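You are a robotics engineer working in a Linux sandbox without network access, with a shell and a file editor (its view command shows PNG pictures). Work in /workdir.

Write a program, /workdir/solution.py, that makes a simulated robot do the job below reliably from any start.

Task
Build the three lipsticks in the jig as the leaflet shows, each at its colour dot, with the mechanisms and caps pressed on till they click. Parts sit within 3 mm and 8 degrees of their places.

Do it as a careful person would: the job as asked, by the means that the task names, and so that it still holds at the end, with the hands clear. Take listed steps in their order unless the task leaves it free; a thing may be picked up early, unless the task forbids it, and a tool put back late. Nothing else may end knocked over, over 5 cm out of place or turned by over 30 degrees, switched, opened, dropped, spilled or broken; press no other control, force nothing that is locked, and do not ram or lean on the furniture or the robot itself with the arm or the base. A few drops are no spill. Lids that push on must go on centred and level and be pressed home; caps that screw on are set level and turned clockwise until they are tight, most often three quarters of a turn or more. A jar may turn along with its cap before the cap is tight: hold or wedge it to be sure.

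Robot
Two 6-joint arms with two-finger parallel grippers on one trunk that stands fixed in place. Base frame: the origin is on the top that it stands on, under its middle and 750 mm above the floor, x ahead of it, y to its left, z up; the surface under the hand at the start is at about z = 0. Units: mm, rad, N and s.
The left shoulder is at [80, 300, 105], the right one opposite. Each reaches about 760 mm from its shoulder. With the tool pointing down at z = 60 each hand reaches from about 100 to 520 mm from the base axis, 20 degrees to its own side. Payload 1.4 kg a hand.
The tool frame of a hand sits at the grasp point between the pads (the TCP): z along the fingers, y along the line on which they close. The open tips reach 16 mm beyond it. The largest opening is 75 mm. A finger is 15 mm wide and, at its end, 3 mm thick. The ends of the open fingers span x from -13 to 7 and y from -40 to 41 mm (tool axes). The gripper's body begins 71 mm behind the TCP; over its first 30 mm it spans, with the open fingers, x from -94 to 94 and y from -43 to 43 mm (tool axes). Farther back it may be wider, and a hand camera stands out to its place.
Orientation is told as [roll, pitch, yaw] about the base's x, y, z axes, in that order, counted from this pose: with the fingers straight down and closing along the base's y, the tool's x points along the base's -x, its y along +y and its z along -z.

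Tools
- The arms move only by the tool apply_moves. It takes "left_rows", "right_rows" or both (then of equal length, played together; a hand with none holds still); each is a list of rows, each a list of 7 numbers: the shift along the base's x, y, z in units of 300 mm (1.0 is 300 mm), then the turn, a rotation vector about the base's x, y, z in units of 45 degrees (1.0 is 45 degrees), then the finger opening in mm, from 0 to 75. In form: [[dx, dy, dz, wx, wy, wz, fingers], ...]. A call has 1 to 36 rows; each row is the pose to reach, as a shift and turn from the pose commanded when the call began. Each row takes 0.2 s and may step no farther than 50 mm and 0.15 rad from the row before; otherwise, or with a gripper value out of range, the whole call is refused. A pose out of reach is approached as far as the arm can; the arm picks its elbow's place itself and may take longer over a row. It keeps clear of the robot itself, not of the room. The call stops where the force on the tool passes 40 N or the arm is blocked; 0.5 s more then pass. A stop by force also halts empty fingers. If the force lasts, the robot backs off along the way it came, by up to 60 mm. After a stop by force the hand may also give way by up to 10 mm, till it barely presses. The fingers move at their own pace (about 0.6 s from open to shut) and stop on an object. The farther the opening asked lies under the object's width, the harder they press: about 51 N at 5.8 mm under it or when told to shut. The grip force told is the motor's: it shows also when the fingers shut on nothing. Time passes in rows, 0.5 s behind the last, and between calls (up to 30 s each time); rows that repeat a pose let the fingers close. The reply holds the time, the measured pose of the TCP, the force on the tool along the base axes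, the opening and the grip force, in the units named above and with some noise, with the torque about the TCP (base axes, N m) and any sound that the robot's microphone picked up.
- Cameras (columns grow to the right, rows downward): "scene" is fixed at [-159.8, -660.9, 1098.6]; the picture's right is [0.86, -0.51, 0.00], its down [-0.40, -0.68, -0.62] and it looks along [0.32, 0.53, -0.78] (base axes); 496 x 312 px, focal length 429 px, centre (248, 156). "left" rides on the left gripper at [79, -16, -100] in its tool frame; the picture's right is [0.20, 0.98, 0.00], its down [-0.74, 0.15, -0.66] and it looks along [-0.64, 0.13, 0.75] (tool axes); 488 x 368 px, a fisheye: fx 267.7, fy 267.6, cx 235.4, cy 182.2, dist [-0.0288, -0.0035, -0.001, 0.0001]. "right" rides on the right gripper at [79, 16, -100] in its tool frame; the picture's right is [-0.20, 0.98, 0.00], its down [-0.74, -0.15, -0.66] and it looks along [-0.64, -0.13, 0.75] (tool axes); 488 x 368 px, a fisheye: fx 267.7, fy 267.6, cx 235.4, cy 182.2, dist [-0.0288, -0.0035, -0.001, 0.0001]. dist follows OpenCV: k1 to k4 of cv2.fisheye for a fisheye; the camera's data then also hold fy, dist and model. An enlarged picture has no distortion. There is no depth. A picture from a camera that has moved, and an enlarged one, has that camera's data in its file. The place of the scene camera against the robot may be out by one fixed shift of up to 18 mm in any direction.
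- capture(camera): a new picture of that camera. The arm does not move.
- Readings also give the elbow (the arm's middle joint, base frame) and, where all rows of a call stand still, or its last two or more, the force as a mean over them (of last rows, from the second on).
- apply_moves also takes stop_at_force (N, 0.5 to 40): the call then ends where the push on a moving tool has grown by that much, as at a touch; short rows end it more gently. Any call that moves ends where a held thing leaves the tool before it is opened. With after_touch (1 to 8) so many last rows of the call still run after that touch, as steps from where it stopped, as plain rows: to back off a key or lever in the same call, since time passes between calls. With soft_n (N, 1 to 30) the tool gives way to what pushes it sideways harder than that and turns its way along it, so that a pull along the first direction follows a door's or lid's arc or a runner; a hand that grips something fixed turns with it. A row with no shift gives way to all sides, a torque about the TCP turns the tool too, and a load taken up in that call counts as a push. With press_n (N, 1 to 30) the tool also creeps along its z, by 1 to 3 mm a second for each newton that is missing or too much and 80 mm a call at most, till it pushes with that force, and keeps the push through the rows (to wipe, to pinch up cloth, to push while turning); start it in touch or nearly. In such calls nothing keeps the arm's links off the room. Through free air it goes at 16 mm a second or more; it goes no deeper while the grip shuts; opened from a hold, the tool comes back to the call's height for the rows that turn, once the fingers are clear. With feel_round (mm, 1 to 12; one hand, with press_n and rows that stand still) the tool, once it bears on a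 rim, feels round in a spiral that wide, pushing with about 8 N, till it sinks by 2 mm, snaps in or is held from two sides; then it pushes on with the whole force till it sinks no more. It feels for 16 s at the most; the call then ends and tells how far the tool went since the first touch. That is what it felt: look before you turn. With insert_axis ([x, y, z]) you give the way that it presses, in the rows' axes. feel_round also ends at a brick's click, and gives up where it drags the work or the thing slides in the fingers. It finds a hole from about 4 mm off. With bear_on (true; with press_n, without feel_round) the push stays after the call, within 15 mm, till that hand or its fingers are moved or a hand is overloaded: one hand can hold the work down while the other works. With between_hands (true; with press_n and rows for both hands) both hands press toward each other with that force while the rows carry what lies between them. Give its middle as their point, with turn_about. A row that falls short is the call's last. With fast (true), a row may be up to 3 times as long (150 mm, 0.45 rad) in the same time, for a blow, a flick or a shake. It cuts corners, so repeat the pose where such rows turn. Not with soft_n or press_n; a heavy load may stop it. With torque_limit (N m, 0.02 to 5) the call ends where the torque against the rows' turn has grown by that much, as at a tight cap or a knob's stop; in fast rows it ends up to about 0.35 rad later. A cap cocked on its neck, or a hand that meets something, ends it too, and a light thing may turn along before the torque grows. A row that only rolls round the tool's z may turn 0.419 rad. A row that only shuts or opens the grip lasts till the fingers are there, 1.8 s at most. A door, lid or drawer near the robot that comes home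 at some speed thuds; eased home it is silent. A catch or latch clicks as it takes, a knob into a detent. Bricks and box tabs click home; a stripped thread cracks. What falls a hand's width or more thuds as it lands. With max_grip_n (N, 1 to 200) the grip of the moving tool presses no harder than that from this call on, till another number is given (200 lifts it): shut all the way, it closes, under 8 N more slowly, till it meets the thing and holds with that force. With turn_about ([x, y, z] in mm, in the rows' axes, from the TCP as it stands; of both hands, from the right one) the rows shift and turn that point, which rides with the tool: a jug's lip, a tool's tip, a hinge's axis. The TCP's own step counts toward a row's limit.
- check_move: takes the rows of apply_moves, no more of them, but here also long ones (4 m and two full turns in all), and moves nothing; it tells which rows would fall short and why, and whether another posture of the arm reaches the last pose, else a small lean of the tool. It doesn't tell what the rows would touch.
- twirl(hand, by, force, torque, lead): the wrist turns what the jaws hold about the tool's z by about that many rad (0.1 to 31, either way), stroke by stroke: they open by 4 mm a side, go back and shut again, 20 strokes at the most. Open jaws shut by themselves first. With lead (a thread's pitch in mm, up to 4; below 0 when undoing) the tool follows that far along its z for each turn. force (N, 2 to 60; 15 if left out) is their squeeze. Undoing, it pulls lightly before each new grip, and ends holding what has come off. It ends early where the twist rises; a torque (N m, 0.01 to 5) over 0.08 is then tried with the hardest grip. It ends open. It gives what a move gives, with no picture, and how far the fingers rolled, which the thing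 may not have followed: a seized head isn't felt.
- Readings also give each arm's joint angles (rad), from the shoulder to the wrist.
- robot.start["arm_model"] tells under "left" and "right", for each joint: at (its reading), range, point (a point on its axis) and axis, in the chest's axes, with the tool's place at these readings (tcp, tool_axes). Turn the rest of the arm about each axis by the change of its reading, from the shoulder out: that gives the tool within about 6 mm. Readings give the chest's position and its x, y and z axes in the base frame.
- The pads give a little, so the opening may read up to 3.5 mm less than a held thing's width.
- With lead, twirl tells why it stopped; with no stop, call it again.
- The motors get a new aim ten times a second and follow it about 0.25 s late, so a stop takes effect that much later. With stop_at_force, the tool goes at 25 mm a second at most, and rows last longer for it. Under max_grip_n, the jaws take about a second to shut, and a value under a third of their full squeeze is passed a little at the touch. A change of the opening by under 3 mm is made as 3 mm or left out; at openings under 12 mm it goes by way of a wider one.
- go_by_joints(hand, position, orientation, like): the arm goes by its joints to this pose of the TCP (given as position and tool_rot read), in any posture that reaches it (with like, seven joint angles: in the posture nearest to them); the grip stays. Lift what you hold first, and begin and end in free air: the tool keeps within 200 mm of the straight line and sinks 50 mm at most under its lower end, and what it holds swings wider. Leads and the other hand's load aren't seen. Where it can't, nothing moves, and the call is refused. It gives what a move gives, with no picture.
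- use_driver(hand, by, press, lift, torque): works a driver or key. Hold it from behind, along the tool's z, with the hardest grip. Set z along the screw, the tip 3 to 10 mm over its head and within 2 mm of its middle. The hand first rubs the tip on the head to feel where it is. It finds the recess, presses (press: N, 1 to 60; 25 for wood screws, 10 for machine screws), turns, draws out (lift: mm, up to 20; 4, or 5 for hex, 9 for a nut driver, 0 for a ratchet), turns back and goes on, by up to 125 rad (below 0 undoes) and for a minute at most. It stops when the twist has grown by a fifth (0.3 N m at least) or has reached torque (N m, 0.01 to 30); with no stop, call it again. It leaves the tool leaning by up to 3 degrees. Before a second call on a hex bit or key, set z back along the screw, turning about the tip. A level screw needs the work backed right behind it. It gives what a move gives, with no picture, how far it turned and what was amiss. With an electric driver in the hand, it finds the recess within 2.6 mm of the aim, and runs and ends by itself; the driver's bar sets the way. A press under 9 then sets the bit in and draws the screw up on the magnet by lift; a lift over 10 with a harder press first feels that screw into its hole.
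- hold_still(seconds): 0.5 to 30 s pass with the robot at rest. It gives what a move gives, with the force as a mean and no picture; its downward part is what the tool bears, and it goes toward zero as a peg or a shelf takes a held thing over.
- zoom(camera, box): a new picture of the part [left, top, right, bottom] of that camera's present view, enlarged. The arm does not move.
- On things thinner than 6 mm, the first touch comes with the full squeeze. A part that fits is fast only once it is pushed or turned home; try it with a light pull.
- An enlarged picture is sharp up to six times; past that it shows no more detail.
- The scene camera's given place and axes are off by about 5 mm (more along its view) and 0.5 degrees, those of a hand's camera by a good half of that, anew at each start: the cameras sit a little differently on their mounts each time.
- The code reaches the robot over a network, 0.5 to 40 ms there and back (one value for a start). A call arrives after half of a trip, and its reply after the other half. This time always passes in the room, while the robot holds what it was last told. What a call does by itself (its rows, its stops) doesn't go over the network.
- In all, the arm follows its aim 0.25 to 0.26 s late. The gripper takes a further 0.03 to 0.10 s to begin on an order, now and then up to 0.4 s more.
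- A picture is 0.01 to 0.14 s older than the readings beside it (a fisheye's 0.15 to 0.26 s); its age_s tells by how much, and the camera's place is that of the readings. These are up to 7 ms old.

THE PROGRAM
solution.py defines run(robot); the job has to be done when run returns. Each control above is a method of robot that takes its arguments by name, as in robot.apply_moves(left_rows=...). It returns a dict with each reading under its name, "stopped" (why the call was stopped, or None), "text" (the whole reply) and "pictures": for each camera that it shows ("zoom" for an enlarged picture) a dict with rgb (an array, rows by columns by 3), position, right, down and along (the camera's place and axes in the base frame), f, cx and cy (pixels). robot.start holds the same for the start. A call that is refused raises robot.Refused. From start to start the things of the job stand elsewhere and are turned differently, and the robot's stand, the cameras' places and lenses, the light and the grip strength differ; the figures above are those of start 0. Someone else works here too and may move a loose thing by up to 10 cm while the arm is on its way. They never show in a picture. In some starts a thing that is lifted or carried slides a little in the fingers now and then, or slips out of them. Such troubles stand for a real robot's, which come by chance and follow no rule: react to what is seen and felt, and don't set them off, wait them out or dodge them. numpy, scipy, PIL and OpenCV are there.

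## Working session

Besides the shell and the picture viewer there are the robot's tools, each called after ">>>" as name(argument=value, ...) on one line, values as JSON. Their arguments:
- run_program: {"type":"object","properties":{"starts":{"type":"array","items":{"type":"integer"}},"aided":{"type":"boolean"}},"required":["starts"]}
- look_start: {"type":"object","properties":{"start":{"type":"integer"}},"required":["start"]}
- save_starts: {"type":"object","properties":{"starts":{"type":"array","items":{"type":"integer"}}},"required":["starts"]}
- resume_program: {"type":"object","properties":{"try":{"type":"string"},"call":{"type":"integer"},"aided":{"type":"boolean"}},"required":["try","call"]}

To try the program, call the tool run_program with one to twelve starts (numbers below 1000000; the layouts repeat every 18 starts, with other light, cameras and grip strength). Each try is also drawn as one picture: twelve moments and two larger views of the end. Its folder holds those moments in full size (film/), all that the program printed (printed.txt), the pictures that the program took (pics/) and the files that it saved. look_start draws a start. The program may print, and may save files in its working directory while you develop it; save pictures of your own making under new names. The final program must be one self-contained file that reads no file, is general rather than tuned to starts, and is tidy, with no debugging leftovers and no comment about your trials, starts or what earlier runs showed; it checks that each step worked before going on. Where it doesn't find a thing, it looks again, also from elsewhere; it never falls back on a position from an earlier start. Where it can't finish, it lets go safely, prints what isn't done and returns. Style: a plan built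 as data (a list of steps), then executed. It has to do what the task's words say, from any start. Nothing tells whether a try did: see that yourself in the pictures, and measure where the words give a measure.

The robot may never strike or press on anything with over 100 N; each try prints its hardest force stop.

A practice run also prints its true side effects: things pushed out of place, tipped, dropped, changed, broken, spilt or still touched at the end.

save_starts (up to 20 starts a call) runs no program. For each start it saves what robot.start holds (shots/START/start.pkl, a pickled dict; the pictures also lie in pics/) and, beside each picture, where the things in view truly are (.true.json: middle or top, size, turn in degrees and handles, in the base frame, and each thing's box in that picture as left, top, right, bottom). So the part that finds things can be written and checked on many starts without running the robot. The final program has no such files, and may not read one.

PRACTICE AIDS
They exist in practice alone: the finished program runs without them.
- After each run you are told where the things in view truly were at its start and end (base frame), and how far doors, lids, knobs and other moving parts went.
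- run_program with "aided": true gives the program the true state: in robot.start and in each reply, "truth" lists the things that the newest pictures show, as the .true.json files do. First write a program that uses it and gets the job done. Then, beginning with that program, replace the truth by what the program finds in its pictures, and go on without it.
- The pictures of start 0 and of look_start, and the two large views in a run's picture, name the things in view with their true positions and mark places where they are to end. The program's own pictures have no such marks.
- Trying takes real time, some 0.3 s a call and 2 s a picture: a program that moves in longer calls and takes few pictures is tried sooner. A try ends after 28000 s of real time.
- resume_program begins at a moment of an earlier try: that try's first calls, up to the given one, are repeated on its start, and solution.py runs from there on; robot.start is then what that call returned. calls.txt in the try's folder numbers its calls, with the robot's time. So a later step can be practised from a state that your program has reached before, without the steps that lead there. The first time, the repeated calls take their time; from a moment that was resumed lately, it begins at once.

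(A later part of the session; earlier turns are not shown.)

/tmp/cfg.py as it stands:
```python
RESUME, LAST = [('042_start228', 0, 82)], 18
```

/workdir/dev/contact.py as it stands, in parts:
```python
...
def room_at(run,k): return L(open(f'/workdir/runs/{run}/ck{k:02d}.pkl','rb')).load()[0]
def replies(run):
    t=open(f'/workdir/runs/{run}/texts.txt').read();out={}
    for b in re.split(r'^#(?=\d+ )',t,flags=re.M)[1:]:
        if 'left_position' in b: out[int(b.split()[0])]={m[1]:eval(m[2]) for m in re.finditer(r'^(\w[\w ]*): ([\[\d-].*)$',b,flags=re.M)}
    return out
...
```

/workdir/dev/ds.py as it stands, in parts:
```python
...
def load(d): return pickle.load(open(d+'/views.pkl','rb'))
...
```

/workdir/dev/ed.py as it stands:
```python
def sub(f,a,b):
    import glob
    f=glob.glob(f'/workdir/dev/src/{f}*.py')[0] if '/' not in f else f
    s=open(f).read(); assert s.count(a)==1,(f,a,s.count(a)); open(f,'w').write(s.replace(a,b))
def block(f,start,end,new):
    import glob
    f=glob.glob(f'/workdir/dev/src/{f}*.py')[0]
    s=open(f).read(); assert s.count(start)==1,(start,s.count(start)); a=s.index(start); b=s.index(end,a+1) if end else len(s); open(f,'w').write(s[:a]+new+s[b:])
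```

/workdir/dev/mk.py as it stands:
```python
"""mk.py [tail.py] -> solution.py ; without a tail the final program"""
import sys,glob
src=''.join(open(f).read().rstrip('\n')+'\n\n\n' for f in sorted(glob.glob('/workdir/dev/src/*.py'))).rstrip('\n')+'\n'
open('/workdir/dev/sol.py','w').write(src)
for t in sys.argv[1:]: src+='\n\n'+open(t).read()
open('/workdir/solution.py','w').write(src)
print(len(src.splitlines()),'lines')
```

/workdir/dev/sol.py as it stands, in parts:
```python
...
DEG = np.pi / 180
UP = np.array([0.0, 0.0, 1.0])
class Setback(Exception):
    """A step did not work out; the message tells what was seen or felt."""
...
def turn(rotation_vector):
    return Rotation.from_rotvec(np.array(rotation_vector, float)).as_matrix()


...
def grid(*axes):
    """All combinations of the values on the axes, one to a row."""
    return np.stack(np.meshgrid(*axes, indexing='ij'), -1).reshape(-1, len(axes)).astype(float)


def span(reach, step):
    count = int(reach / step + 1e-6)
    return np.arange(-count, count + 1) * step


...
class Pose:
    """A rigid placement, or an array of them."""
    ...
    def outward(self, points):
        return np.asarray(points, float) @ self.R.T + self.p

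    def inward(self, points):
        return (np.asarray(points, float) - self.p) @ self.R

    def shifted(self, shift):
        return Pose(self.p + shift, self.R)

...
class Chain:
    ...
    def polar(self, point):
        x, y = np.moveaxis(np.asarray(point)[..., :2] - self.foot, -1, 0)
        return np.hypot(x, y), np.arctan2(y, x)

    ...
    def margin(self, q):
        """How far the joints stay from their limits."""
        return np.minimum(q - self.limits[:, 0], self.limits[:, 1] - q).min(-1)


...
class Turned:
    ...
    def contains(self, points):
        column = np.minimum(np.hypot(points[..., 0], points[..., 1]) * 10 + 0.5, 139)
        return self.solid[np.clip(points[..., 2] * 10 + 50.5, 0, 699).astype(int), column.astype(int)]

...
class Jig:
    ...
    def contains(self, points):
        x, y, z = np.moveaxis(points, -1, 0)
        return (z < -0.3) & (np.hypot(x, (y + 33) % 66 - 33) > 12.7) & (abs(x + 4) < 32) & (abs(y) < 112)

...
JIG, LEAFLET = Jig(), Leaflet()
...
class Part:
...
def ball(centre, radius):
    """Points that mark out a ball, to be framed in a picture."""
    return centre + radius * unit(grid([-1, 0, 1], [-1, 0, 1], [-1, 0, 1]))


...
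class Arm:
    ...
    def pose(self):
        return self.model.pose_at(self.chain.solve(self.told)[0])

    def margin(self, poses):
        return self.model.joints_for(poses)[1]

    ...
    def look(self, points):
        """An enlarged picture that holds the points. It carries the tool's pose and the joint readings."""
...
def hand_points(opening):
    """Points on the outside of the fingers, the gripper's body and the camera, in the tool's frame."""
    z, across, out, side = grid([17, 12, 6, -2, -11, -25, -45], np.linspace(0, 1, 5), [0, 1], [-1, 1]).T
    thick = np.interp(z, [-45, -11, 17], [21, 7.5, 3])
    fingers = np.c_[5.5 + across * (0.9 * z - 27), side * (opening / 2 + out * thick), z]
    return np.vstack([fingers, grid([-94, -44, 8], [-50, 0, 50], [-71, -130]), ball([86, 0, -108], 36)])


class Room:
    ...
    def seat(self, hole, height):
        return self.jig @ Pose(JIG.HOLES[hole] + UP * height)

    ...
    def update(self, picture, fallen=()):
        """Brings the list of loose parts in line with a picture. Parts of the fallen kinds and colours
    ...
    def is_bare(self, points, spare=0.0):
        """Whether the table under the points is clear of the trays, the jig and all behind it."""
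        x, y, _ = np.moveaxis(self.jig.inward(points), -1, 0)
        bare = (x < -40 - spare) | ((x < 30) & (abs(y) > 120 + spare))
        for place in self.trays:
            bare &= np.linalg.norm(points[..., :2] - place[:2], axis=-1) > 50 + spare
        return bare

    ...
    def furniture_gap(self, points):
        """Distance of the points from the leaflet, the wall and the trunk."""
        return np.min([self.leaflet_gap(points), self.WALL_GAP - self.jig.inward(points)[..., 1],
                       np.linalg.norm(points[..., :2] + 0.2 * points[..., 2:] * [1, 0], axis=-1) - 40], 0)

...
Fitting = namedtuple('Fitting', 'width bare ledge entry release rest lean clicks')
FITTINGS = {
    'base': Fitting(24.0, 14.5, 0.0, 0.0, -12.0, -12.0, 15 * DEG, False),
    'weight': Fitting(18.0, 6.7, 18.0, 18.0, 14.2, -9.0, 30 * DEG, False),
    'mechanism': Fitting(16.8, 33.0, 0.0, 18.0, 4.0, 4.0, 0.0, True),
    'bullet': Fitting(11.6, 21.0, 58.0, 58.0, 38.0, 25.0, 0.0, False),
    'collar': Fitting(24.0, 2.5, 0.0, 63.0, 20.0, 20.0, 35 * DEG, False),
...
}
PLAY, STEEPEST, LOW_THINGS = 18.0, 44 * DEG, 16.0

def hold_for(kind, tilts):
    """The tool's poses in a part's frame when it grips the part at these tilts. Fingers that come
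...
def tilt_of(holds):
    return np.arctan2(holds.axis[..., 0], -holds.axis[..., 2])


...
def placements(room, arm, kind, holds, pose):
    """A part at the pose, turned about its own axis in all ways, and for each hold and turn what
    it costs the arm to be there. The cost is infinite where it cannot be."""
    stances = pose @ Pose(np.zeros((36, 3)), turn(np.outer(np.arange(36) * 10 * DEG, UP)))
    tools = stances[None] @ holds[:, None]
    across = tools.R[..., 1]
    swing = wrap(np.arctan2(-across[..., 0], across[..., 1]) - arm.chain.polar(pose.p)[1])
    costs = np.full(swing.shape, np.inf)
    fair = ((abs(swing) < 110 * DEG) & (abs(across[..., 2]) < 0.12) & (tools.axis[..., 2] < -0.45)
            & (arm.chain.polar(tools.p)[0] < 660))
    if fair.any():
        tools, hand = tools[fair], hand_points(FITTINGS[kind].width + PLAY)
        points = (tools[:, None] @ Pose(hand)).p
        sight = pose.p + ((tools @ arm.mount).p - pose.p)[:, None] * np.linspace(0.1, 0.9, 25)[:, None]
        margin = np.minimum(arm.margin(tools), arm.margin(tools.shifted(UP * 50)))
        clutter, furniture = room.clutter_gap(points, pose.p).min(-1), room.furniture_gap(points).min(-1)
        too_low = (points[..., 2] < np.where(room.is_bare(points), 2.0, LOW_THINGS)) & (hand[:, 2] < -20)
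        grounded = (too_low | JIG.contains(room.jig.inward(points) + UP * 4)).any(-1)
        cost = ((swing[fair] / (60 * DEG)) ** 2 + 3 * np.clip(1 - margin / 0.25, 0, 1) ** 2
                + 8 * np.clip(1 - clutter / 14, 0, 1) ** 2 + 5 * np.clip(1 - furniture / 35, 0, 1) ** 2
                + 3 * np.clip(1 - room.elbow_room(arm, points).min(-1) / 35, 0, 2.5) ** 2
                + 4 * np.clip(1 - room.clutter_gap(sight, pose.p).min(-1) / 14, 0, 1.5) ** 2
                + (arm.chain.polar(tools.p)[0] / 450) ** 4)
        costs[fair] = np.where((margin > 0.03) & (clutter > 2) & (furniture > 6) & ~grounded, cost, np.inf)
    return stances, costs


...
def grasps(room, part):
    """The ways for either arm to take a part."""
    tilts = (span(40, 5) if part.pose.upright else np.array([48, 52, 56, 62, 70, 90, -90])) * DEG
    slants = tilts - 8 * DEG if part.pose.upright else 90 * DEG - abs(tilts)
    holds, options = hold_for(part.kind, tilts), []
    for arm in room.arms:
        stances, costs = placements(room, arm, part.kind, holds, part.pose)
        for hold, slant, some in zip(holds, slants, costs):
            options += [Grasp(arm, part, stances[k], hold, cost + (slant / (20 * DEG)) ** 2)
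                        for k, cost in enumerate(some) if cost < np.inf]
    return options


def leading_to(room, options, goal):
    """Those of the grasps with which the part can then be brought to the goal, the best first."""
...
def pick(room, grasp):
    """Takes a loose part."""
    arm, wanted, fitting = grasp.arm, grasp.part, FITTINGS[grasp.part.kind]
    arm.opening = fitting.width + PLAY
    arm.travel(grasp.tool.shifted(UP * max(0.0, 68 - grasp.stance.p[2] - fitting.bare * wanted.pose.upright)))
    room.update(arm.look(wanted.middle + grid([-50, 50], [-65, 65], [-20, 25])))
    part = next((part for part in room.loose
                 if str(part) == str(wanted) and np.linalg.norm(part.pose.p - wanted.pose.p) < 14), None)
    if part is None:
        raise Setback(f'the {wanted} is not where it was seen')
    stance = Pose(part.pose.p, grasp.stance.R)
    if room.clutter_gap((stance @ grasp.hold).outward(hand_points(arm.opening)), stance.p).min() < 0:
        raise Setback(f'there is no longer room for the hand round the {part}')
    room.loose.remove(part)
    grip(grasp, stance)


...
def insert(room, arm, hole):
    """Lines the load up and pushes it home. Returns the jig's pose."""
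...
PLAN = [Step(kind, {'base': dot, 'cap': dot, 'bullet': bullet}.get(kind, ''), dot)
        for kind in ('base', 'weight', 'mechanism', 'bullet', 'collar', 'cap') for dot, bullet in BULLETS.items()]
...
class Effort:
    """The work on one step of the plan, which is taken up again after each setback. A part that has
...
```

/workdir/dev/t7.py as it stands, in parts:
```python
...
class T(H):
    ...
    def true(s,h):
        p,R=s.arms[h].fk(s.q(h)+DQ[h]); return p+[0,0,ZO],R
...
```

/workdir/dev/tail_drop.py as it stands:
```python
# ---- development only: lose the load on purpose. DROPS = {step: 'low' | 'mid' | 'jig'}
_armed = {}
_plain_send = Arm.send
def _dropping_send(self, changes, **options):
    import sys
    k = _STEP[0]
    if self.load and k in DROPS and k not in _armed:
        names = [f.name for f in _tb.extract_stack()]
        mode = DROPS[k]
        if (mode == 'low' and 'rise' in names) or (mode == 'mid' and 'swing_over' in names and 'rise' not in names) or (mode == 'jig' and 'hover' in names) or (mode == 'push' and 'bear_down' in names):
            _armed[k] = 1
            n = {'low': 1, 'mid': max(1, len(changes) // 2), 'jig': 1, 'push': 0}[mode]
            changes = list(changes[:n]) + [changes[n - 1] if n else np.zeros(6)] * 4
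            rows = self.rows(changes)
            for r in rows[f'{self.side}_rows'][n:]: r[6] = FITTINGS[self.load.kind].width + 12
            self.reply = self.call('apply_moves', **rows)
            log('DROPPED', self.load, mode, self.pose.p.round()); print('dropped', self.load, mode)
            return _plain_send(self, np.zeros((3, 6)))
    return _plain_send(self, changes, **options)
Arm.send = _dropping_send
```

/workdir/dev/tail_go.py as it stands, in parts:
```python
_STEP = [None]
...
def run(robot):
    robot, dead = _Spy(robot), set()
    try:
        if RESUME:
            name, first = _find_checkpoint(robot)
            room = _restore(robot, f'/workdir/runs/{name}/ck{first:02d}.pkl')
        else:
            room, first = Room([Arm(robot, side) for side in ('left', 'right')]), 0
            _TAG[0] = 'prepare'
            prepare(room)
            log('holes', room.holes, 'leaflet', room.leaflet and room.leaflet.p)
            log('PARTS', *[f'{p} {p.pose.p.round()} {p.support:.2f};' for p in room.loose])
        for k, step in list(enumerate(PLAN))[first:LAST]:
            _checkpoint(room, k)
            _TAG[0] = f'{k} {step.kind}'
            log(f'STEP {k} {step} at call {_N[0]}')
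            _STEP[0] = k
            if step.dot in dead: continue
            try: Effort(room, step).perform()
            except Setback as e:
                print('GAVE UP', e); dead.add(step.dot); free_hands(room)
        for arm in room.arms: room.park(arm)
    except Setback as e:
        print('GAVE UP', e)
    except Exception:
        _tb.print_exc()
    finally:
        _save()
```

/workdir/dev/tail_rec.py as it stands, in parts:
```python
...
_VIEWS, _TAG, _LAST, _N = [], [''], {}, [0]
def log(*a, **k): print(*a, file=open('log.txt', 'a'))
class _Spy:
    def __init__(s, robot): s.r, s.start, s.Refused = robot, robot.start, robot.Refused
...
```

```bash
cd /workdir/dev; cat > /tmp/e.py <<'EOF'
import sys; sys.path.insert(0,'/workdir/dev')
from ed import *
sub('50','''    return np.vstack([fingers, grid([-94, -44, 8], [-50, 0, 50], [-71, -130]), ball([86, 0, -108], 36)])
''','''    body = np.vstack([grid([-94, -76, -58], span(40, 20), [-52]), grid([-94, -44, 8], [-50, 0, 50], [-71, -130])])
    return np.vstack([fingers, body, ball([84, 0, -106], [24, 38, 24])])
''')
sub('70','''        too_low = (points[..., 2] < np.where(room.is_bare(points), 2.0, LOW_THINGS)) & (hand[:, 2] < -20)
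        grounded = (too_low | JIG.contains(room.jig.inward(points) + UP * 4)).any(-1)
''','''        ground = (points[..., 2] - LOW_THINGS * ~room.is_bare(points))[:, hand[:, 2] < -20].min(-1)
        grounded = (ground < 3) | JIG.contains(room.jig.inward(points) + UP * 4).any(-1)
''')
sub('70','''                + (arm.chain.polar(tools.p)[0] / 450) ** 4)
''','''                + 6 * np.clip(1 - ground / 12, 0, 1) ** 2 + (arm.chain.polar(tools.p)[0] / 450) ** 4)
''')
sub('70','PLAY, STEEPEST, LOW_THINGS = 18.0, 44 * DEG, 16.0','PLAY, STEEPEST, LOW_THINGS = 18.0, 44 * DEG, 13.0')
sub('70',"'bullet': Fitting(11.6, 21.0, 58.0, 58.0, 38.0, 25.0, 0.0, False)","'bullet': Fitting(11.6, 21.0, 58.0, 58.0, 38.0, 25.0, 7 * DEG, False)")
sub('70',"'mechanism': Fitting(16.8, 33.0, 0.0, 18.0, 4.0, 4.0, 0.0, True)","'mechanism': Fitting(16.8, 33.0, 0.0, 18.0, 4.0, 4.0, 7 * DEG, True)")
sub('70','np.array([48, 52, 56, 62, 70, 90, -90])','np.array([48, 52, 56, 60, 65, 72, 90, -90])')
sub('70','''    room.update(arm.look(wanted.middle + grid([-50, 50], [-65, 65], [-20, 25])))
''','''    if wanted.pose.upright:
        room.update(arm.look(wanted.middle + grid([-50, 50], [-65, 65], [-20, 25])))
''')
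EOF
python /tmp/e.py; cat > tail_slip.py <<'EOF'
_init = Effort.__init__
def _slip_init(self, room, step):
    _init(self, room, step)
    if _STEP[0] == RESUME[0][1]:
        room.loose = [p for p in room.loose if str(p) != str(self.part)]
        self.dropped, self.near = True, room.arms[0].pose.p
        room.arms[0].opening = 30.
Effort.__init__ = _slip_init
EOF
cd ..; echo "RESUME, LAST = [('042_start232', 11, 651)], 12" > /tmp/cfg.py; python dev/mk.py dev/tail_rec.py /tmp/cfg.py dev/tail_go.py dev/tail_slip.py
cat > dev/plan_chk.py <<'EOF'
"""best grasp cost for every part of every recorded room, for regression"""
from contact import *
import time
for run in sys.argv[1:]:
    for d in sorted(glob.glob(f'/workdir/runs/{run}_*')):
        out=[]
        for k,step in enumerate(PLAN):
            room=room_at(d.split('/')[-1],k);R=replies(d.split('/')[-1]) if k==0 else R
            for a in room.arms: a.reply=R[min(R)]
            parts=[p for p in room.loose if (p.kind,p.colour)==step[:2]]
            opts=[g for p in parts for g in grasps(room,p)];seat=room.seat(room.holes[step.dot],FITTINGS[step.kind].release)
            L_=leading_to(room,opts,seat)
            out.append(f'{L_[0].cost:.0f}' if L_ else f'({len(opts)})')
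        print(d[-3:],*out)
EOF
cd dev; export OMP_NUM_THREADS=1 OPENBLAS_NUM_THREADS=1; python plan_chk.py 041 042; grep -h PICK ../runs/041_start215/log.txt | awk '{print $(NF-2)}' | tr '\n' ' '
```

```text
1880 lines
200 0 0 1 0 0 0 0 0 0 1 0 1 0 0 2 0 0 1
203 0 0 0 0 0 0 0 0 0 0 1 2 0 0 1 1 1 1
206 0 0 0 0 0 1 0 0 0 1 1 1 0 0 0 0 0 0
207 0 0 0 0 0 1 0 0 0 0 0 2 0 0 0 0 0 0
208 0 0 0 0 0 0 0 0 0 0 1 0 0 0 0 0 0 0
209 0 0 0 0 0 1 0 0 0 1 0 0 0 0 0 1 1 1
210 0 0 0 0 0 0 0 1 1 3 0 0 0 0 0 0 0 0
211 0 0 1 0 0 0 0 0 0 0 1 0 0 0 1 1 1 1
212 0 0 0 0 0 0 0 0 0 1 1 1 0 0 0 0 0 0
213 0 0 1 0 1 1 0 0 0 1 0 1 0 0 0 0 0 0
214 0 1 0 1 1 1 2 2 3 3 1 5 0 1 1 0 0 0
215 0 0 1 0 0 0 0 0 0 3 (0) 0 0 0 0 0 0 1
217 0 0 0 0 0 1 0 0 1 0 4 0 0 0 1 0 0 0
222 0 0 1 0 0 0 0 0 0 0 0 2 0 0 0 0 0 1
225 0 0 0 0 0 1 0 0 0 0 0 3 0 0 0 0 0 0
228 0 0 0 0 0 0 0 1 1 2 0 0 0 0 1 0 0 0
229 0 0 1 0 0 0 0 0 0 0 1 0 0 0 1 1 1 1
232 0 1 0 0 1 1 1 2 3 3 1 5 0 1 1 0 0 0
0.5 0.3 0.6 0.1 0.2 0.2 0.2 0.2 0.3 3.5 9.0 0.2 0.1 0.1 0.1 0.2 0.3 0.5 
```

>>> resume_program(try="042_start232", call=651)

```text
start 232: the program ran to its end; ended at 688 s after 53 calls; force stops 0; side effects: none; picture: runs/045_start232/film.png
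truly, at the start (base frame, mm): red lipstick base middle [156.0, 475.0, 19.0], turned -79.0 degrees; pink dummy bullet middle [79.0, 3.0, 20.0], turned 38.0 degrees; gold collar middle [215.0, 486.0, 9.0], turned -79.0 degrees; black lipstick base middle [167.0, 420.0, 19.0], turned -79.0 degrees; steel weight middle [302.0, -19.0, 10.0], turned -97.0 degrees; gold collar middle [368.0, 28.0, 9.0], turned -97.0 degrees; teal lipstick base middle [146.0, 530.0, 19.0], turned -79.0 degrees; steel weight middle [294.0, -75.0, 10.0], turned -97.0 degrees; purple dummy bullet middle [133.0, 268.0, 20.0], turned 77.0 degrees; gold collar middle [354.0, -83.0, 9.0], turned -97.0 degrees; silver mechanism middle [428.0, 21.0, 31.0], turned -97.0 degrees; red lipstick cap middle [285.0, 442.0, 24.0], turned -79.0 degrees; silver mechanism middle [421.0, -35.0, 31.0], turned -97.0 degrees; black lipstick cap middle [264.0, 552.0, 24.0], turned -79.0 degrees; silver mechanism middle [413.0, -90.0, 31.0], turned -97.0 degrees; teal lipstick cap middle [274.0, 497.0, 24.0], turned -79.0 degrees
truly, at the end (base frame, mm): red lipstick base middle [279.0, 296.0, 23.0], turned -160.0 degrees; gold collar middle [215.0, 486.0, 9.0], turned -79.0 degrees; black lipstick base middle [279.0, 230.0, 23.0], turned -167.0 degrees; gold collar middle [368.0, 28.0, 9.0], turned -97.0 degrees; teal lipstick base middle [279.0, 164.0, 23.0], turned -178.0 degrees; purple dummy bullet middle [278.0, 164.0, 65.0], turned -107.0 degrees; silver mechanism middle [279.0, 296.0, 51.0], turned -85.0 degrees; red lipstick cap middle [285.0, 442.0, 24.0], turned -79.0 degrees; silver mechanism middle [279.0, 230.0, 51.0], turned -66.0 degrees; black lipstick cap middle [264.0, 552.0, 24.0],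 turned -79.0 degrees; silver mechanism middle [279.0, 164.0, 51.0], turned -76.0 degrees; teal lipstick cap middle [274.0, 497.0, 24.0], turned -79.0 degrees; red nest middle [260.0, -308.0, 21.0], turned -90.0 degrees; bronze bush middle [322.0, -310.0, 24.0], turned -90.0 degrees; white shell tray middle [215.0, 486.0, 6.0], turned -79.0 degrees; black punch middle [400.0, -435.0, 25.0], turned -90.0 degrees
```

```bash
cd /workdir/dev; grep -E "PICK|SETB" ../runs/045_start232/log.txt | cut -c1-120; cat > /tmp/q.py <<'EOF'
import sys; sys.path.insert(0,'/workdir/dev')
from contact import *
for k in (0,10):
    room=room_at('041_start215',k);R=replies('041_start215')
    print([f'{p} {p.pose.p.round()}' for p in room.loose if p.kind=='bullet'],room.leaflet.p,room.leaflet.R[:,1])
for a in room.arms: a.reply=R[min(R)]
p=Part('bullet','red',Pose([611,182,-2.]))
seat=room.seat(1,38);L_=leading_to(room,grasps(room,p),seat);print(len(L_),[(g.arm.side,round(g.cost,1),round(np.degrees(tilt_of(g.hold)))) for g in L_[:6]])
EOF
python /tmp/q.py; awk '/^STEP 10 /,/^STEP 11 /' ../runs/041_start215/log.txt | head -4 | cut -c1-150;  grep -c "" ../runs/041_start215/log.txt; grep PARTS ../runs/041_start215/log.txt | cut -c1-900
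```

```text
  PICK purple bullet [217. 215.   5.] left tilt 60 swing -81 cost 4.6 call 496
  SETBACK the purple bullet is still not in its place call 516
  PICK purple bullet [195. 132.  -0.] left tilt 10 swing 1 cost 0.1 call 518
  SETBACK the purple bullet is still not in its place call 528
  SETBACK the purple bullet is still not in its place call 545
['purple bullet [186. -17.  -1.]', 'pink bullet [ 503. -351.   -0.]', 'red bullet [611. 182.  -2.]'] [475.58 -68.75   0.71] [ 0.13  0.99 -0.  ]
['purple bullet [186. -17.  -1.]', 'red bullet [611. 182.  -2.]'] [475.58 -68.75   0.71] [ 0.13  0.99 -0.  ]
0 []
STEP 10 Step(kind='bullet', colour='red', dot='black') at call 460
  PICK red bullet [611. 182.  -2.] left tilt 40 swing -49 cost 9.0 call 463
  #466 l x3 ask [ -1.59  -0.57 -54.46] got [ -3.4   -0.   -53.19] F [-0.4 -0.2  0.4] w 29.2   
  #468 l x4 ask [ -4.32  -3.91 -25.57] got [ -3.91  -3.5  -29.51] F [-2.3 -0.2 -0.4] w 29.2 {'stop_at_force': 15}  
775
PARTS mechanism [ 376. -360.    5.] 0.86; weight [ 252. -253.    6.] 0.81; purple bullet [186. -17.  -1.] 0.80; mechanism [ 375. -304.    5.] 0.78; pink bullet [ 503. -351.   -0.] 0.76; mechanism [ 372. -250.    5.] 0.76; collar [ 312. -251.    3.] 0.74; red cap [323. 143.   5.] 0.73; collar [ 315. -364.    4.] 0.73; red base [224. 230.   1.] 0.73; weight [ 254. -309.    3.] 0.71; black cap [347. 253.   3.] 0.68; collar [278. 211.   3.] 0.66; teal cap [337. 198.   3.] 0.66; teal base [230. 279.   2.] 0.64; weight [ 255. -365.    3.] 0.64; black base [210. 175.   1.] 0.58; red bullet [611. 182.  -2.] 0.58;
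```

```bash
cd /workdir/dev; cat >> /tmp/q.py <<'EOF'
arm=room.arms[0];hand=hand_points(29.6)
for t in (30,35,40):
  for sw in range(-90,-10,10):
    b=arm.chain.polar(p.pose.p)[1]
    T=Pose(p.pose.p,turn(UP*(b+sw*DEG)))@hold_for('bullet',np.array([t*DEG]))[0]
    W=T.outward(hand);f=room.furniture_gap(W);g=(W[:,2]-13*~room.is_bare(W));g=np.where(hand[:,2]<-20,g,99)
    m=min(arm.margin(T),arm.margin(T.shifted(UP*50)))
    if m>0: print(t,sw,'margin %.2f'%m,'furn %.1f'%f.min(),hand[f.argmin()].round(),'ground %.1f'%g.min(),hand[g.argmin()].round(),'r %.0f'%arm.chain.polar(T.p)[0])
EOF
python /tmp/q.py | tail -n +4; python - <<'EOF'
import json
for l in (17,):
    for f in ('000_scene',):
        for t in json.load(open(f'/workdir/shots/{l}/pics/{f}.true.json')):
            if 'bullet' in t['name'] or 'leaflet' in t['name']: print({k:v for k,v in t.items() if k!='box'})
EOF
```

```text
30 -30 margin 0.27 furn -11.1 [-94. -50. -71.] ground 41.9 [  6. -15. -25.] r 556
30 -20 margin 0.42 furn -9.8 [-94. -50. -71.] ground 41.9 [  6. -15. -25.] r 555
35 -40 margin 0.40 furn -3.4 [-94. -40. -52.] ground 37.6 [101.   0. -89.] r 556
35 -30 margin 0.57 furn -5.0 [-94. -50. -71.] ground 37.6 [101.   0. -89.] r 555
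35 -20 margin 0.67 furn -5.3 [-94. -50. -71.] ground 37.6 [101.   0. -89.] r 554
40 -50 margin 0.37 furn 5.5 [-94. -40. -52.] ground 25.3 [101.   0. -89.] r 557
40 -40 margin 0.61 furn 3.3 [-94. -40. -52.] ground 25.3 [101.   0. -89.] r 555
40 -30 margin 0.76 furn 1.3 [-94. -50. -71.] ground 25.3 [101.   0. -89.] r 554
40 -20 margin 0.86 furn -0.7 [-94. -50. -71.] ground 25.3 [101.   0. -89.] r 553Traceback (most recent call last):
  File "<stdin>", line 5, in <module>
TypeError: string indices must be integers, not 'str'
```

```bash
cd /workdir/dev; sed -i 's/for t in (30,35,40):/for t in (45,50,55):/' /tmp/q.py; python /tmp/q.py | tail -n +4; grep -hE "PICK red bullet" ../runs/0{29,30,32}_start17/log.txt ../runs/0*_start17/log.txt | sort -u
```

```text
45 -50 margin 0.55 furn 13.5 [-94. -40. -52.] ground 12.8 [101.   0. -89.] r 556
45 -40 margin 0.78 furn 10.2 [-94. -40. -52.] ground 12.8 [101.   0. -89.] r 554
45 -30 margin 0.94 furn 8.0 [-94. -50. -71.] ground 12.8 [101.   0. -89.] r 553
45 -20 margin 1.04 furn 3.9 [-94. -50. -71.] ground 12.8 [101.   0. -89.] r 552
50 -60 margin 0.33 furn 27.0 [-94. -40. -52.] ground 0.3 [101.   0. -89.] r 557
50 -50 margin 0.71 furn 21.7 [-94. -40. -52.] ground 0.3 [101.   0. -89.] r 555
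50 -40 margin 0.90 furn 17.2 [-94. -40. -52.] ground 0.3 [101.   0. -89.] r 554
50 -30 margin 1.03 furn 13.8 [-94. -40. -52.] ground 0.3 [101.   0. -89.] r 552
50 -20 margin 1.18 furn 10.0 [-94. -50. -71.] ground 0.3 [101.   0. -89.] r 551
55 -60 margin 0.49 furn 35.8 [-94. -40. -52.] ground -12.4 [101.   0. -89.] r 557
55 -50 margin 0.71 furn 29.6 [-94. -40. -52.] ground -12.4 [101.   0. -89.] r 555
55 -40 margin 0.83 furn 24.0 [-94. -40. -52.] ground -12.4 [101.   0. -89.] r 553
55 -30 margin 0.98 furn 19.3 [-94. -40. -52.] ground -12.4 [101.   0. -89.] r 552
55 -20 margin 1.15 furn 15.6 [-94. -40. -52.] ground -12.4 [101.   0. -89.] r 551
  PICK red bullet [608. 178.  -1.] left tilt 40 swing -48 cost 8.8 call 485
  PICK red bullet [612. 183.  -1.] left tilt 40 swing -49 cost 9.6 call 459
  PICK red bullet [613. 183.  -1.] left tilt 40 swing -49 cost 9.8 call 474grep: ../runs/030_start17/log.txt: No such file or directory
```

```bash
cd /workdir/dev; python - <<'EOF'
from ed import *
sub('70','''    tilts = (span(40, 5) if part.pose.upright else np.array([48, 52, 56, 60, 65, 72, 90, -90])) * DEG
''','''    tilts = (np.arange(-40, 51, 5) if part.pose.upright else np.array([48, 52, 56, 60, 65, 72, 90, -90])) * DEG
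''')
EOF
cat > tail_rand.py <<'EOF'
_run0 = run
def run(robot):
    rng = np.random.default_rng(int(robot.start['pictures']['scene']['rgb'].sum()) % 100000)
    for k in range(18):
        if rng.random() < 0.3: DROPS[k] = str(rng.choice(['low', 'mid', 'mid']))
    _run0(robot)
_perform0 = Effort.perform
def _perform(self):
    _perform0(self)
    if _STEP[0] in DROPS: print('  recovered', _STEP[0], self.part)
Effort.perform = _perform
_quiet = _rec_init
def _rec_init2(self, *a):
    Exception.__init__(self, *a); log('  SETBACK', *a, 'call', _N[0])
Setback.__init__ = _rec_init2
EOF
cd ..; echo "RESUME, LAST, DROPS = None, 18, {}" > /tmp/cfg.py; python dev/mk.py dev/tail_rec.py /tmp/cfg.py dev/tail_go.py dev/tail_drop.py dev/tail_rand.py; cd dev; python plan_chk.py 041 | tail -1
```

```text
1909 lines
215 0 0 1 0 0 0 0 0 0 3 9 0 0 0 0 0 0 1
```

>>> run_program(starts=[300,301,302,303,306,309], aided=true)

```text
start 300: the program ran to its end; ended at 7168 s after 2981 calls; force stops 0; side effects: none; picture: runs/046_start300/film.png
truly, at the start (base frame, mm): red lipstick base middle [155.0, 540.0, 19.0], turned -121.0 degrees; steel weight middle [190.0, 76.0, 10.0], turned -112.0 degrees; pink dummy bullet middle [153.0, 263.0, 20.0], turned -11.0 degrees; gold collar middle [206.0, 509.0, 9.0], turned -121.0 degrees; black lipstick base middle [126.0, 492.0, 19.0], turned -121.0 degrees; steel weight middle [169.0, 24.0, 10.0], turned -112.0 degrees; red dummy bullet middle [406.0, 396.0, 20.0], turned 135.0 degrees; gold collar middle [246.0, 54.0, 9.0], turned -112.0 degrees; teal lipstick base middle [183.0, 588.0, 19.0], turned -121.0 degrees; steel weight middle [149.0, -28.0, 10.0], turned -112.0 degrees; purple dummy bullet middle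 [337.0, 204.0, 20.0], turned 75.0 degrees; gold collar middle [205.0, -50.0, 9.0], turned -112.0 degrees; silver mechanism middle [302.0, 32.0, 31.0], turned -112.0 degrees; red lipstick cap middle [229.0, 430.0, 24.0], turned -121.0 degrees; silver mechanism middle [281.0, -20.0, 31.0], turned -112.0 degrees; black lipstick cap middle [286.0, 526.0, 24.0], turned -121.0 degrees
truly, at the end (base frame, mm): red lipstick base middle [279.0, 296.0, 23.0], turned 168.0 degrees; gold collar middle [279.0, 296.0, 45.0], turned 179.0 degrees; black lipstick base middle [279.0, 230.0, 23.0], turned 150.0 degrees; red dummy bullet middle [347.0, 269.0, 6.0], turned -27.0 degrees; teal lipstick base middle [280.0, 164.0, 23.0], turned 140.0 degrees; purple dummy bullet middle [337.0, 204.0, 20.0], turned 75.0 degrees; silver mechanism middle [279.0, 296.0, 51.0], turned -72.0 degrees; red lipstick cap middle [279.0, 296.0, 69.0], turned -161.0 degrees; silver mechanism middle [437.0, 114.0, 11.0], turned -180.0 degrees; black lipstick cap middle [286.0, 526.0, 24.0], turned -121.0 degrees; silver mechanism middle [279.0, 230.0, 51.0], turned -69.0 degrees; teal lipstick cap middle [257.0, 478.0, 24.0], turned -121.0 degrees; yellow die spring middle [384.0, -252.0, 39.0], turned -90.0 degrees; brass thumb nut middle [322.0, -252.0, 17.0], turned -90.0 degrees; white shell tray middle [206.0, 509.0, 6.0], turned -121.0 degrees; blue nest middle [260.0, -196.0, 21.0], turned -90.0 degrees
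dropped mechanism mid
  recovered 7 mechanism
GAVE UP the mechanism is not under the fingers
dropped red bullet mid
GAVE UP neither arm can get at the red bullet

start 301: the program ran to its end; ended at 5012 s after 1979 calls; force stops 0; side effects: none; picture: runs/046_start301/film.png
truly, at the start (base frame, mm): red lipstick base middle [156.0, 40.0, 19.0], turned -66.0 degrees; steel weight middle [265.0, -358.0, 10.0], turned -90.0 degrees; pink dummy bullet middle [338.0, -213.0, 20.0], turned 34.0 degrees; gold collar middle [211.0, 65.0, 9.0], turned -66.0 degrees; black lipstick base middle [179.0, -11.0, 19.0], turned -66.0 degrees; steel weight middle [264.0, -414.0, 10.0], turned -90.0 degrees; red dummy bullet middle [194.0, -293.0, 20.0], turned 146.0 degrees; gold collar middle [325.0, -358.0, 9.0], turned -90.0 degrees; teal lipstick base middle [133.0, 91.0, 19.0], turned -66.0 degrees; steel weight middle [264.0, -470.0, 10.0], turned -90.0 degrees; gold collar middle [324.0, -470.0, 9.0], turned -90.0 degrees; silver mechanism middle [385.0, -359.0, 31.0], turned -90.0 degrees; red lipstick cap middle [289.0, 38.0, 24.0], turned -66.0 degrees; silver mechanism middle [384.0, -415.0, 31.0], turned -90.0 degrees; black lipstick cap middle [243.0, 140.0, 24.0], turned -66.0 degrees; silver mechanism middle [384.0, -471.0, 31.0], turned -90.0 degrees
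truly, at the end (base frame, mm): red lipstick base middle [279.0, -104.0, 23.0], turned -96.0 degrees; steel weight middle [301.0, -247.0, 26.0], turned -63.0 degrees; gold collar middle [211.0, 65.0, 9.0], turned -66.0 degrees; black lipstick base middle [280.0, -170.0, 23.0], turned -105.0 degrees; gold collar middle [279.0, -103.0, 45.0], turned -38.0 degrees; teal lipstick base middle [279.0, -236.0, 23.0], turned -101.0 degrees; gold collar middle [280.0, -170.0, 45.0], turned -58.0 degrees; silver mechanism middle [280.0, -170.0, 51.0], turned -47.0 degrees; red lipstick cap middle [279.0, -104.0, 69.0], turned -102.0 degrees; black lipstick cap middle [280.0, -170.0, 69.0], turned -105.0 degrees; silver mechanism middle [384.0, -471.0, 31.0], turned -90.0 degrees; teal lipstick cap middle [266.0, 89.0, 24.0], turned -66.0 degrees; blue parts tray middle [324.0, -414.0, 6.0], turned -90.0 degrees
dropped teal base low
  recovered 2 teal base
dropped weight mid
  recovered 3 weight
dropped weight low
  recovered 4 weight
dropped weight low
GAVE UP the weight is not under the fingers
dropped mechanism low
  recovered 6 mechanism
dropped red cap mid
  recovered 15 red cap

start 302: the program ran to its end; ended at 3809 s after 1393 calls; force stops 0; side effects: none; picture: runs/046_start302/film.png
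truly, at the start (base frame, mm): red lipstick base middle [254.0, 275.0, 19.0], turned -94.0 degrees; steel weight middle [226.0, -142.0, 10.0], turned -88.0 degrees; pink dummy bullet middle [398.0, 145.0, 20.0], turned -149.0 degrees; gold collar middle [314.0, 271.0, 9.0], turned -94.0 degrees; black lipstick base middle [250.0, 219.0, 19.0], turned -94.0 degrees; steel weight middle [229.0, -198.0, 10.0], turned -88.0 degrees; red dummy bullet middle [156.0, -186.0, 20.0], turned -56.0 degrees; gold collar middle [286.0, -139.0, 9.0], turned -88.0 degrees; teal lipstick base middle [258.0, 331.0, 19.0], turned -94.0 degrees; steel weight middle [231.0, -254.0, 10.0], turned -88.0 degrees; purple dummy bullet middle [53.0, 144.0, 20.0], turned 138.0 degrees; gold collar middle [291.0, -251.0, 9.0], turned -88.0 degrees; silver mechanism middle [346.0, -137.0, 31.0], turned -88.0 degrees; red lipstick cap middle [369.0, 210.0, 24.0], turned -94.0 degrees; silver mechanism middle [349.0, -193.0, 31.0], turned -88.0 degrees; black lipstick cap middle [378.0, 322.0, 24.0], turned -94.0 degrees
truly, at the end (base frame, mm): red lipstick base middle [229.0, 95.0, 23.0], turned -137.0 degrees; pink dummy bullet middle [229.0, 95.0, 65.0], turned 178.0 degrees; gold collar middle [229.0, 96.0, 45.0], turned -144.0 degrees; black lipstick base middle [229.0, 30.0, 23.0], turned -131.0 degrees; gold collar middle [286.0, -139.0, 9.0], turned -88.0 degrees; teal lipstick base middle [229.0, -36.0, 23.0], turned -165.0 degrees; steel weight middle [229.0, -35.0, 17.0], turned -74.0 degrees; purple dummy bullet middle [53.0, 144.0, 20.0], turned 138.0 degrees; gold collar middle [229.0, 30.0, 45.0], turned -38.0 degrees; silver mechanism middle [229.0, 30.0, 51.0], turned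 -57.0 degrees; red lipstick cap middle [229.0, 95.0, 69.0], turned -125.0 degrees; silver mechanism middle [308.0, 17.0, 11.0], turned 179.0 degrees; black lipstick cap middle [272.0, 114.0, 12.0], turned -172.0 degrees; silver mechanism middle [229.0, 95.0, 51.0], turned -32.0 degrees; teal lipstick cap middle [374.0, 266.0, 24.0], turned -94.0 degrees; yellow die spring middle [334.0, -394.0, 39.0], turned -90.0 degrees
dropped mechanism mid
  recovered 7 mechanism
GAVE UP the mechanism is nowhere to be seen
dropped black cap mid
GAVE UP neither arm can get at the black cap

start 303: the program ran to its end; ended at 1914 s after 1003 calls; force stops 0; side effects: none; picture: runs/046_start303/film.png
truly, at the start (base frame, mm): red lipstick base middle [205.0, 180.0, 19.0], turned -78.0 degrees; steel weight middle [204.0, -277.0, 10.0], turned -85.0 degrees; pink dummy bullet middle [340.0, -75.0, 20.0], turned -171.0 degrees; gold collar middle [264.0, 192.0, 9.0], turned -78.0 degrees; black lipstick base middle [217.0, 125.0, 19.0], turned -78.0 degrees; steel weight middle [209.0, -332.0, 10.0], turned -85.0 degrees; red dummy bullet middle [405.0, -259.0, 20.0], turned -169.0 degrees; gold collar middle [264.0, -272.0, 9.0], turned -85.0 degrees; teal lipstick base middle [194.0, 235.0, 19.0], turned -78.0 degrees; steel weight middle [213.0, -388.0, 10.0], turned -85.0 degrees; purple dummy bullet middle [479.0, -425.0, 20.0], turned -111.0 degrees; gold collar middle [273.0, -383.0, 9.0], turned -85.0 degrees; silver mechanism middle [324.0, -267.0, 31.0], turned -85.0 degrees; red lipstick cap middle [334.0, 150.0, 24.0], turned -78.0 degrees; silver mechanism middle [328.0, -322.0, 31.0], turned -85.0 degrees; black lipstick cap middle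 [311.0, 260.0, 24.0], turned -78.0 degrees
truly, at the end (base frame, mm): gold collar middle [264.0, 192.0, 9.0], turned -78.0 degrees; black lipstick base middle [279.0, -70.0, 23.0], turned -91.0 degrees; teal lipstick base middle [279.0, -136.0, 23.0], turned -65.0 degrees; purple dummy bullet middle [183.0, -161.0, 6.0], turned -29.0 degrees; gold collar middle [279.0, -70.0, 45.0], turned -7.0 degrees; red lipstick cap middle [280.0, -4.0, 69.0], turned -39.0 degrees; silver mechanism middle [279.0, -70.0, 51.0], turned -37.0 degrees; black lipstick cap middle [279.0, -70.0, 69.0], turned -138.0 degrees; silver mechanism middle [279.0, -136.0, 51.0], turned -27.0 degrees; teal lipstick cap middle [323.0, 205.0, 24.0], turned -78.0 degrees; blue nest middle [260.0, -496.0, 21.0], turned -90.0 degrees; yellow die spring middle [384.0, -494.0, 39.0], turned -90.0 degrees; blue parts tray middle [269.0, -327.0, 6.0], turned -85.0 degrees; brass thumb nut middle [322.0, -494.0, 17.0], turned -90.0 degrees; yellow die spring middle [384.0, -552.0, 39.0], turned -90.0 degrees; brass thumb nut middle [322.0, -552.0, 17.0], turned -90.0 degrees
dropped purple bullet mid
GAVE UP neither arm can get at the purple bullet
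dropped red cap mid
  recovered 15 red cap

start 306: the program ran to its end; ended at 2568 s after 1242 calls; force stops 0; side effects: none; picture: runs/046_start306/film.png
truly, at the start (base frame, mm): red lipstick base middle [263.0, 261.0, 19.0], turned -83.0 degrees; steel weight middle [297.0, -213.0, 10.0], turned -98.0 degrees; pink dummy bullet middle [173.0, 22.0, 20.0], turned 167.0 degrees; gold collar middle [322.0, 269.0, 9.0], turned -83.0 degrees; black lipstick base middle [270.0, 206.0, 19.0], turned -83.0 degrees; steel weight middle [290.0, -269.0, 10.0], turned -98.0 degrees; red dummy bullet middle [342.0, 87.0, 20.0], turned -16.0 degrees; gold collar middle [357.0, -221.0, 9.0], turned -98.0 degrees; teal lipstick base middle [256.0, 317.0, 19.0], turned -83.0 degrees; steel weight middle [282.0, -324.0, 10.0], turned -98.0 degrees; purple dummy bullet middle [104.0, -56.0, 20.0], turned 85.0 degrees; gold collar middle [342.0, -332.0, 9.0], turned -98.0 degrees; silver mechanism middle [416.0, -229.0, 31.0], turned -98.0 degrees; red lipstick cap middle [389.0, 220.0, 24.0], turned -83.0 degrees; silver mechanism middle [409.0, -285.0, 31.0], turned -98.0 degrees; black lipstick cap middle [375.0, 332.0, 24.0], turned -83.0 degrees
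truly, at the end (base frame, mm): red lipstick base middle [279.0, 46.0, 23.0], turned -124.0 degrees; gold collar middle [279.0, 45.0, 45.0], turned -132.0 degrees; black lipstick base middle [279.0, -20.0, 23.0], turned -165.0 degrees; red dummy bullet middle [278.0, -20.0, 65.0], turned -39.0 degrees; gold collar middle [334.0, -226.0, 9.0], turned -124.0 degrees; teal lipstick base middle [279.0, -86.0, 23.0], turned -133.0 degrees; steel weight middle [315.0, -145.0, 6.0], turned -14.0 degrees; gold collar middle [279.0, -20.0, 45.0], turned -56.0 degrees; silver mechanism middle [357.0, -270.0, 15.0], turned -44.0 degrees; red lipstick cap middle [279.0, 46.0, 69.0], turned -123.0 degrees; silver mechanism middle [279.0, -20.0, 51.0], turned -135.0 degrees; black lipstick cap middle [279.0, -20.0, 69.0], turned -142.0 degrees; teal lipstick cap middle [382.0, 276.0, 24.0], turned -83.0 degrees; blue nest middle [260.0, -446.0, 21.0], turned -90.0 degrees; yellow die spring middle [384.0, -444.0, 39.0], turned -90.0 degrees; brass thumb nut middle [322.0, -444.0, 17.0], turned -90.0 degrees
dropped black base mid
  recovered 1 black base
dropped weight mid
  recovered 3 weight
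dropped weight low
  recovered 4 weight
GAVE UP the weight is not under the fingers

start 309: the program ran to its end; ended at 2760 s after 976 calls; force stops 0; side effects: none; picture: runs/046_start309/film.png
truly, at the start (base frame, mm): red lipstick base middle [254.0, 389.0, 19.0], turned -119.0 degrees; steel weight middle [273.0, -141.0, 10.0], turned -91.0 degrees; pink dummy bullet middle [344.0, 104.0, 20.0], turned -123.0 degrees; gold collar middle [307.0, 361.0, 9.0], turned -119.0 degrees; black lipstick base middle [227.0, 340.0, 19.0], turned -119.0 degrees; steel weight middle [272.0, -196.0, 10.0], turned -91.0 degrees; red dummy bullet middle [340.0, -42.0, 20.0], turned 135.0 degrees; gold collar middle [333.0, -141.0, 9.0], turned -91.0 degrees; teal lipstick base middle [281.0, 439.0, 19.0], turned -119.0 degrees; steel weight middle [271.0, -252.0, 10.0], turned -91.0 degrees; purple dummy bullet middle [296.0, -39.0, 20.0], turned 135.0 degrees; gold collar middle [331.0, -253.0, 9.0], turned -91.0 degrees; silver mechanism middle [393.0, -142.0, 31.0], turned -91.0 degrees; red lipstick cap middle [332.0, 283.0, 24.0], turned -119.0 degrees; silver mechanism middle [392.0, -198.0, 31.0], turned -91.0 degrees; black lipstick cap middle [386.0, 381.0, 24.0], turned -119.0 degrees
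truly, at the end (base frame, mm): red lipstick base middle [279.0, 146.0, 23.0], turned -159.0 degrees; pink dummy bullet middle [279.0, 145.0, 65.0], turned -133.0 degrees; gold collar middle [279.0, 145.0, 45.0], turned -138.0 degrees; black lipstick base middle [279.0, 80.0, 23.0], turned -139.0 degrees; steel weight middle [272.0, -197.0, 10.0], turned -91.0 degrees; red dummy bullet middle [277.0, 7.0, 23.0], turned 176.0 degrees; gold collar middle [333.0, -142.0, 9.0], turned -91.0 degrees; teal lipstick base middle [428.0, 113.0, 12.0], turned 48.0 degrees; purple dummy bullet middle [296.0, -39.0, 20.0], turned 135.0 degrees; gold collar middle [331.0, -253.0, 9.0], turned -91.0 degrees; silver mechanism middle [279.0, 80.0, 51.0], turned -61.0 degrees; red lipstick cap middle [279.0, 146.0, 69.0], turned -129.0 degrees; silver mechanism middle [288.0, -92.0, 17.0], turned -141.0 degrees; black lipstick cap middle [386.0, 381.0, 24.0], turned -119.0 degrees; silver mechanism middle [279.0, 146.0, 51.0], turned -42.0 degrees; teal lipstick cap middle [359.0, 332.0, 24.0], turned -119.0 degrees
dropped red base low
  recovered 0 red base
dropped teal base mid
GAVE UP the teal base is not under the fingers
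dropped mechanism mid
  recovered 7 mechanism
dropped red bullet mid
GAVE UP the red bullet is nowhere to be seen
```

```bash
cd /workdir; rm -rf dev/src_ctx8b; cp -r dev/src dev/src_ctx8b; show(){ echo "== $1 step $2"; awk "/^STEP $2 /,/^STEP $(($2+1)) /" runs/046_start$1/log.txt | grep -E "PICK|SETB|DROP|grip " | grep -v "still not\|between the" | sed -E 's/ +/ /g; s/call [0-9]+//; s/sd \[.*//; s/px.mm [0-9.]+//' | cut -c1-110 | head -$3; }; show 303 11 12; show 302 16 8; show 309 2 16; show 300 8 12; show 306 5 10; show 300 10 6
```

```text
== 303 step 11
 PICK purple bullet [ 482. -425. -1.] right tilt 15 swing -4 cost 1.0 
 v160 grip bullet sup 0.87 n 116  moved [-1.42 0.11 2.12] [0.35 0.83 0. ] 
 v161 grip bullet sup 0.86 n 116  moved [-0.16 -0.23 0.12] [ 0.47 0.98 -0. ] 
DROPPED purple bullet mid [ 373. -294. 141.]
 PICK purple bullet [ 413. -376. 10.] right tilt -90 swing 20 cost 1.0 
 v164 grip bullet sup 0.72 n 115  moved [ 2.86 -0.2 -1.89] [ 0.34 -2.57 0.53] 
 v165 grip bullet sup 0.79 n 115  moved [-0.97 -0.05 -0.07] [ 0.11 -0.87 -0.25] 
 SETBACK neither arm can get at the purple bullet 
 PICK purple bullet [ 210. -172. 9.] right tilt 60 swing 72 cost 4.3 
 v169 grip bullet sup 0.48 n 103  moved [2.25 2.18 0.48] [0.32 0.21 0.43] 
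 v170 grip bullet sup 0.43 n 103  moved [-0.12 -0.15 1.55] [-1.37 -0.91 0.79] 
 SETBACK the purple bullet is not under the fingers 
== 302 step 16
 PICK black cap [379. 321. 2.] left tilt 5 swing -4 cost 0.3 
 v420 grip cap sup 0.75 n 196  moved [0.9 1.62 1.22] [-0.09 0.2 -0. ] 
 v421 grip cap sup 0.69 n 189  moved [-0.21 0.09 0.53] [ 0.05 0.19 -0. ] 
DROPPED black cap mid [340. 157. 140.]
 SETBACK neither arm can get at the black cap 
 SETBACK neither arm can get at the black cap 
== 309 step 2
 PICK teal base [283. 441. 2.] left tilt 10 swing -2 cost 0.1 
 v54 grip base sup 0.86 n 237  moved [ 0.21 -0.1 1.37] [-0.16 -0.02 -0. ] 
 v55 grip base sup 0.85 n 237  moved [-0.03 -0.42 0.14] [-0.43 0.26 0. ] 
DROPPED teal base mid [350. 233. 140.]
 PICK teal base [439. 104. 15.] left tilt -90 swing -16 cost 4.7 
 v61 grip base sup 0.43 n 223  moved [ 1.56 -0.6 -0.76] [-1. -1.16 0.07] 
 SETBACK the teal base is not under the fingers 
 PICK teal base [441. 104. 15.] left tilt -90 swing -15 cost 5.2 
 v63 grip base sup 0.45 n 223  moved [-0.17 -1.16 -0.79] [-1.02 -1.11 -0.26] 
 SETBACK the teal base is not under the fingers 
 PICK teal base [440. 105. 15.] left tilt -90 swing -16 cost 4.9 
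 v65 grip base sup 0.42 n 223  moved [ 0.15 -1.07 0.13] [-0.32 -0.54 0.37] 
 SETBACK the teal base is not under the fingers 
 PICK teal base [440. 104. 15.] left tilt -90 swing -15 cost 5.2 
 v67 grip base sup 0.43 n 222  moved [-0.72 0.13 -0.07] [-0.32 -0.38 0.15] 
 SETBACK the teal base is not under the fingers 
== 300 step 8
 PICK mechanism [434. 142. 16.] left tilt 90 swing -50 cost 3.3 
 v119 grip Turned sup 0.54 n 141  moved [ 1.67 0.08 -0.71] [-1.15 -0.25 -1.79] 
 v120 grip Turned sup 0.44 n 139  moved [-0.54 -0.38 -0.67] [-1.32 -0.26 -0.16] 
 SETBACK the mechanism is not under the fingers 
 PICK mechanism [436. 140. 15.] left tilt 90 swing -51 cost 3.3 
 v170 grip Turned sup 0.44 n 141  moved [-1.58 0.74 -0.53] [-1.72 -0.43 0.86] 
 SETBACK the mechanism is not under the fingers 
 PICK mechanism [435. 140. 17.] left tilt 90 swing -49 cost 3.6 
 v220 grip Turned sup 0.54 n 141  moved [ 0.08 2.42 -2.07] [-1.29 -0.26 -2.39] 
 v221 grip Turned sup 0.41 n 139  moved [-0.86 -3.06 -0.46] [0.13 0.01 0.2 ] 
 SETBACK the mechanism is not under the fingers 
 PICK mechanism [438. 140. 16.] left tilt 90 swing -54 cost 3.2 
== 306 step 5
 PICK weight [ 311. -145. -1.] right tilt 10 swing -42 cost 0.7 
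 v157 grip weight sup 0.67 n 130  moved [ 0.22 0.94 -0.48] [-0.36 -0.17 0. ] 
 v158 grip weight sup 0.68 n 131  moved [ 0.07 0.89 -0.01] [-0.26 -0.19 0. ] 
 SETBACK the fingers did not close on the weight 
 PICK weight [ 310. -144. 1.] right tilt 10 swing 59 cost 1.1 
 v161 grip weight sup 0.61 n 130  moved [1.16 1.95 0.92] [-0.44 -0.02 0. ] 
 SETBACK the right arm stays 5 mm short of its goal 
 PICK weight [ 311. -145. 2.] left tilt 15 swing 21 cost 1.8 
 v164 grip weight sup 0.60 n 130  moved [-1.63 0.99 -1.67] [-0.1 -0.35 -0. ] 
 v165 grip weight sup 0.58 n 122  moved [ 0.06 0.37 -0.2 ] [-0.14 -0.35 -0. ] 
== 300 step 10
 PICK red bullet [409. 397. -3.] left tilt 10 swing 5 cost 0.4 
 v894 grip bullet sup 0.90 n 116  moved [-1.69 -0.9 2.95] [-0.35 0.47 0. ] 
 v895 grip bullet sup 0.87 n 116  moved [-0.55 0.05 0.85] [-0.43 0.62 -0. ] 
DROPPED red bullet mid [347. 307. 142.]
 SETBACK neither arm can get at the red bullet 
 SETBACK neither arm can get at the red bullet 
```

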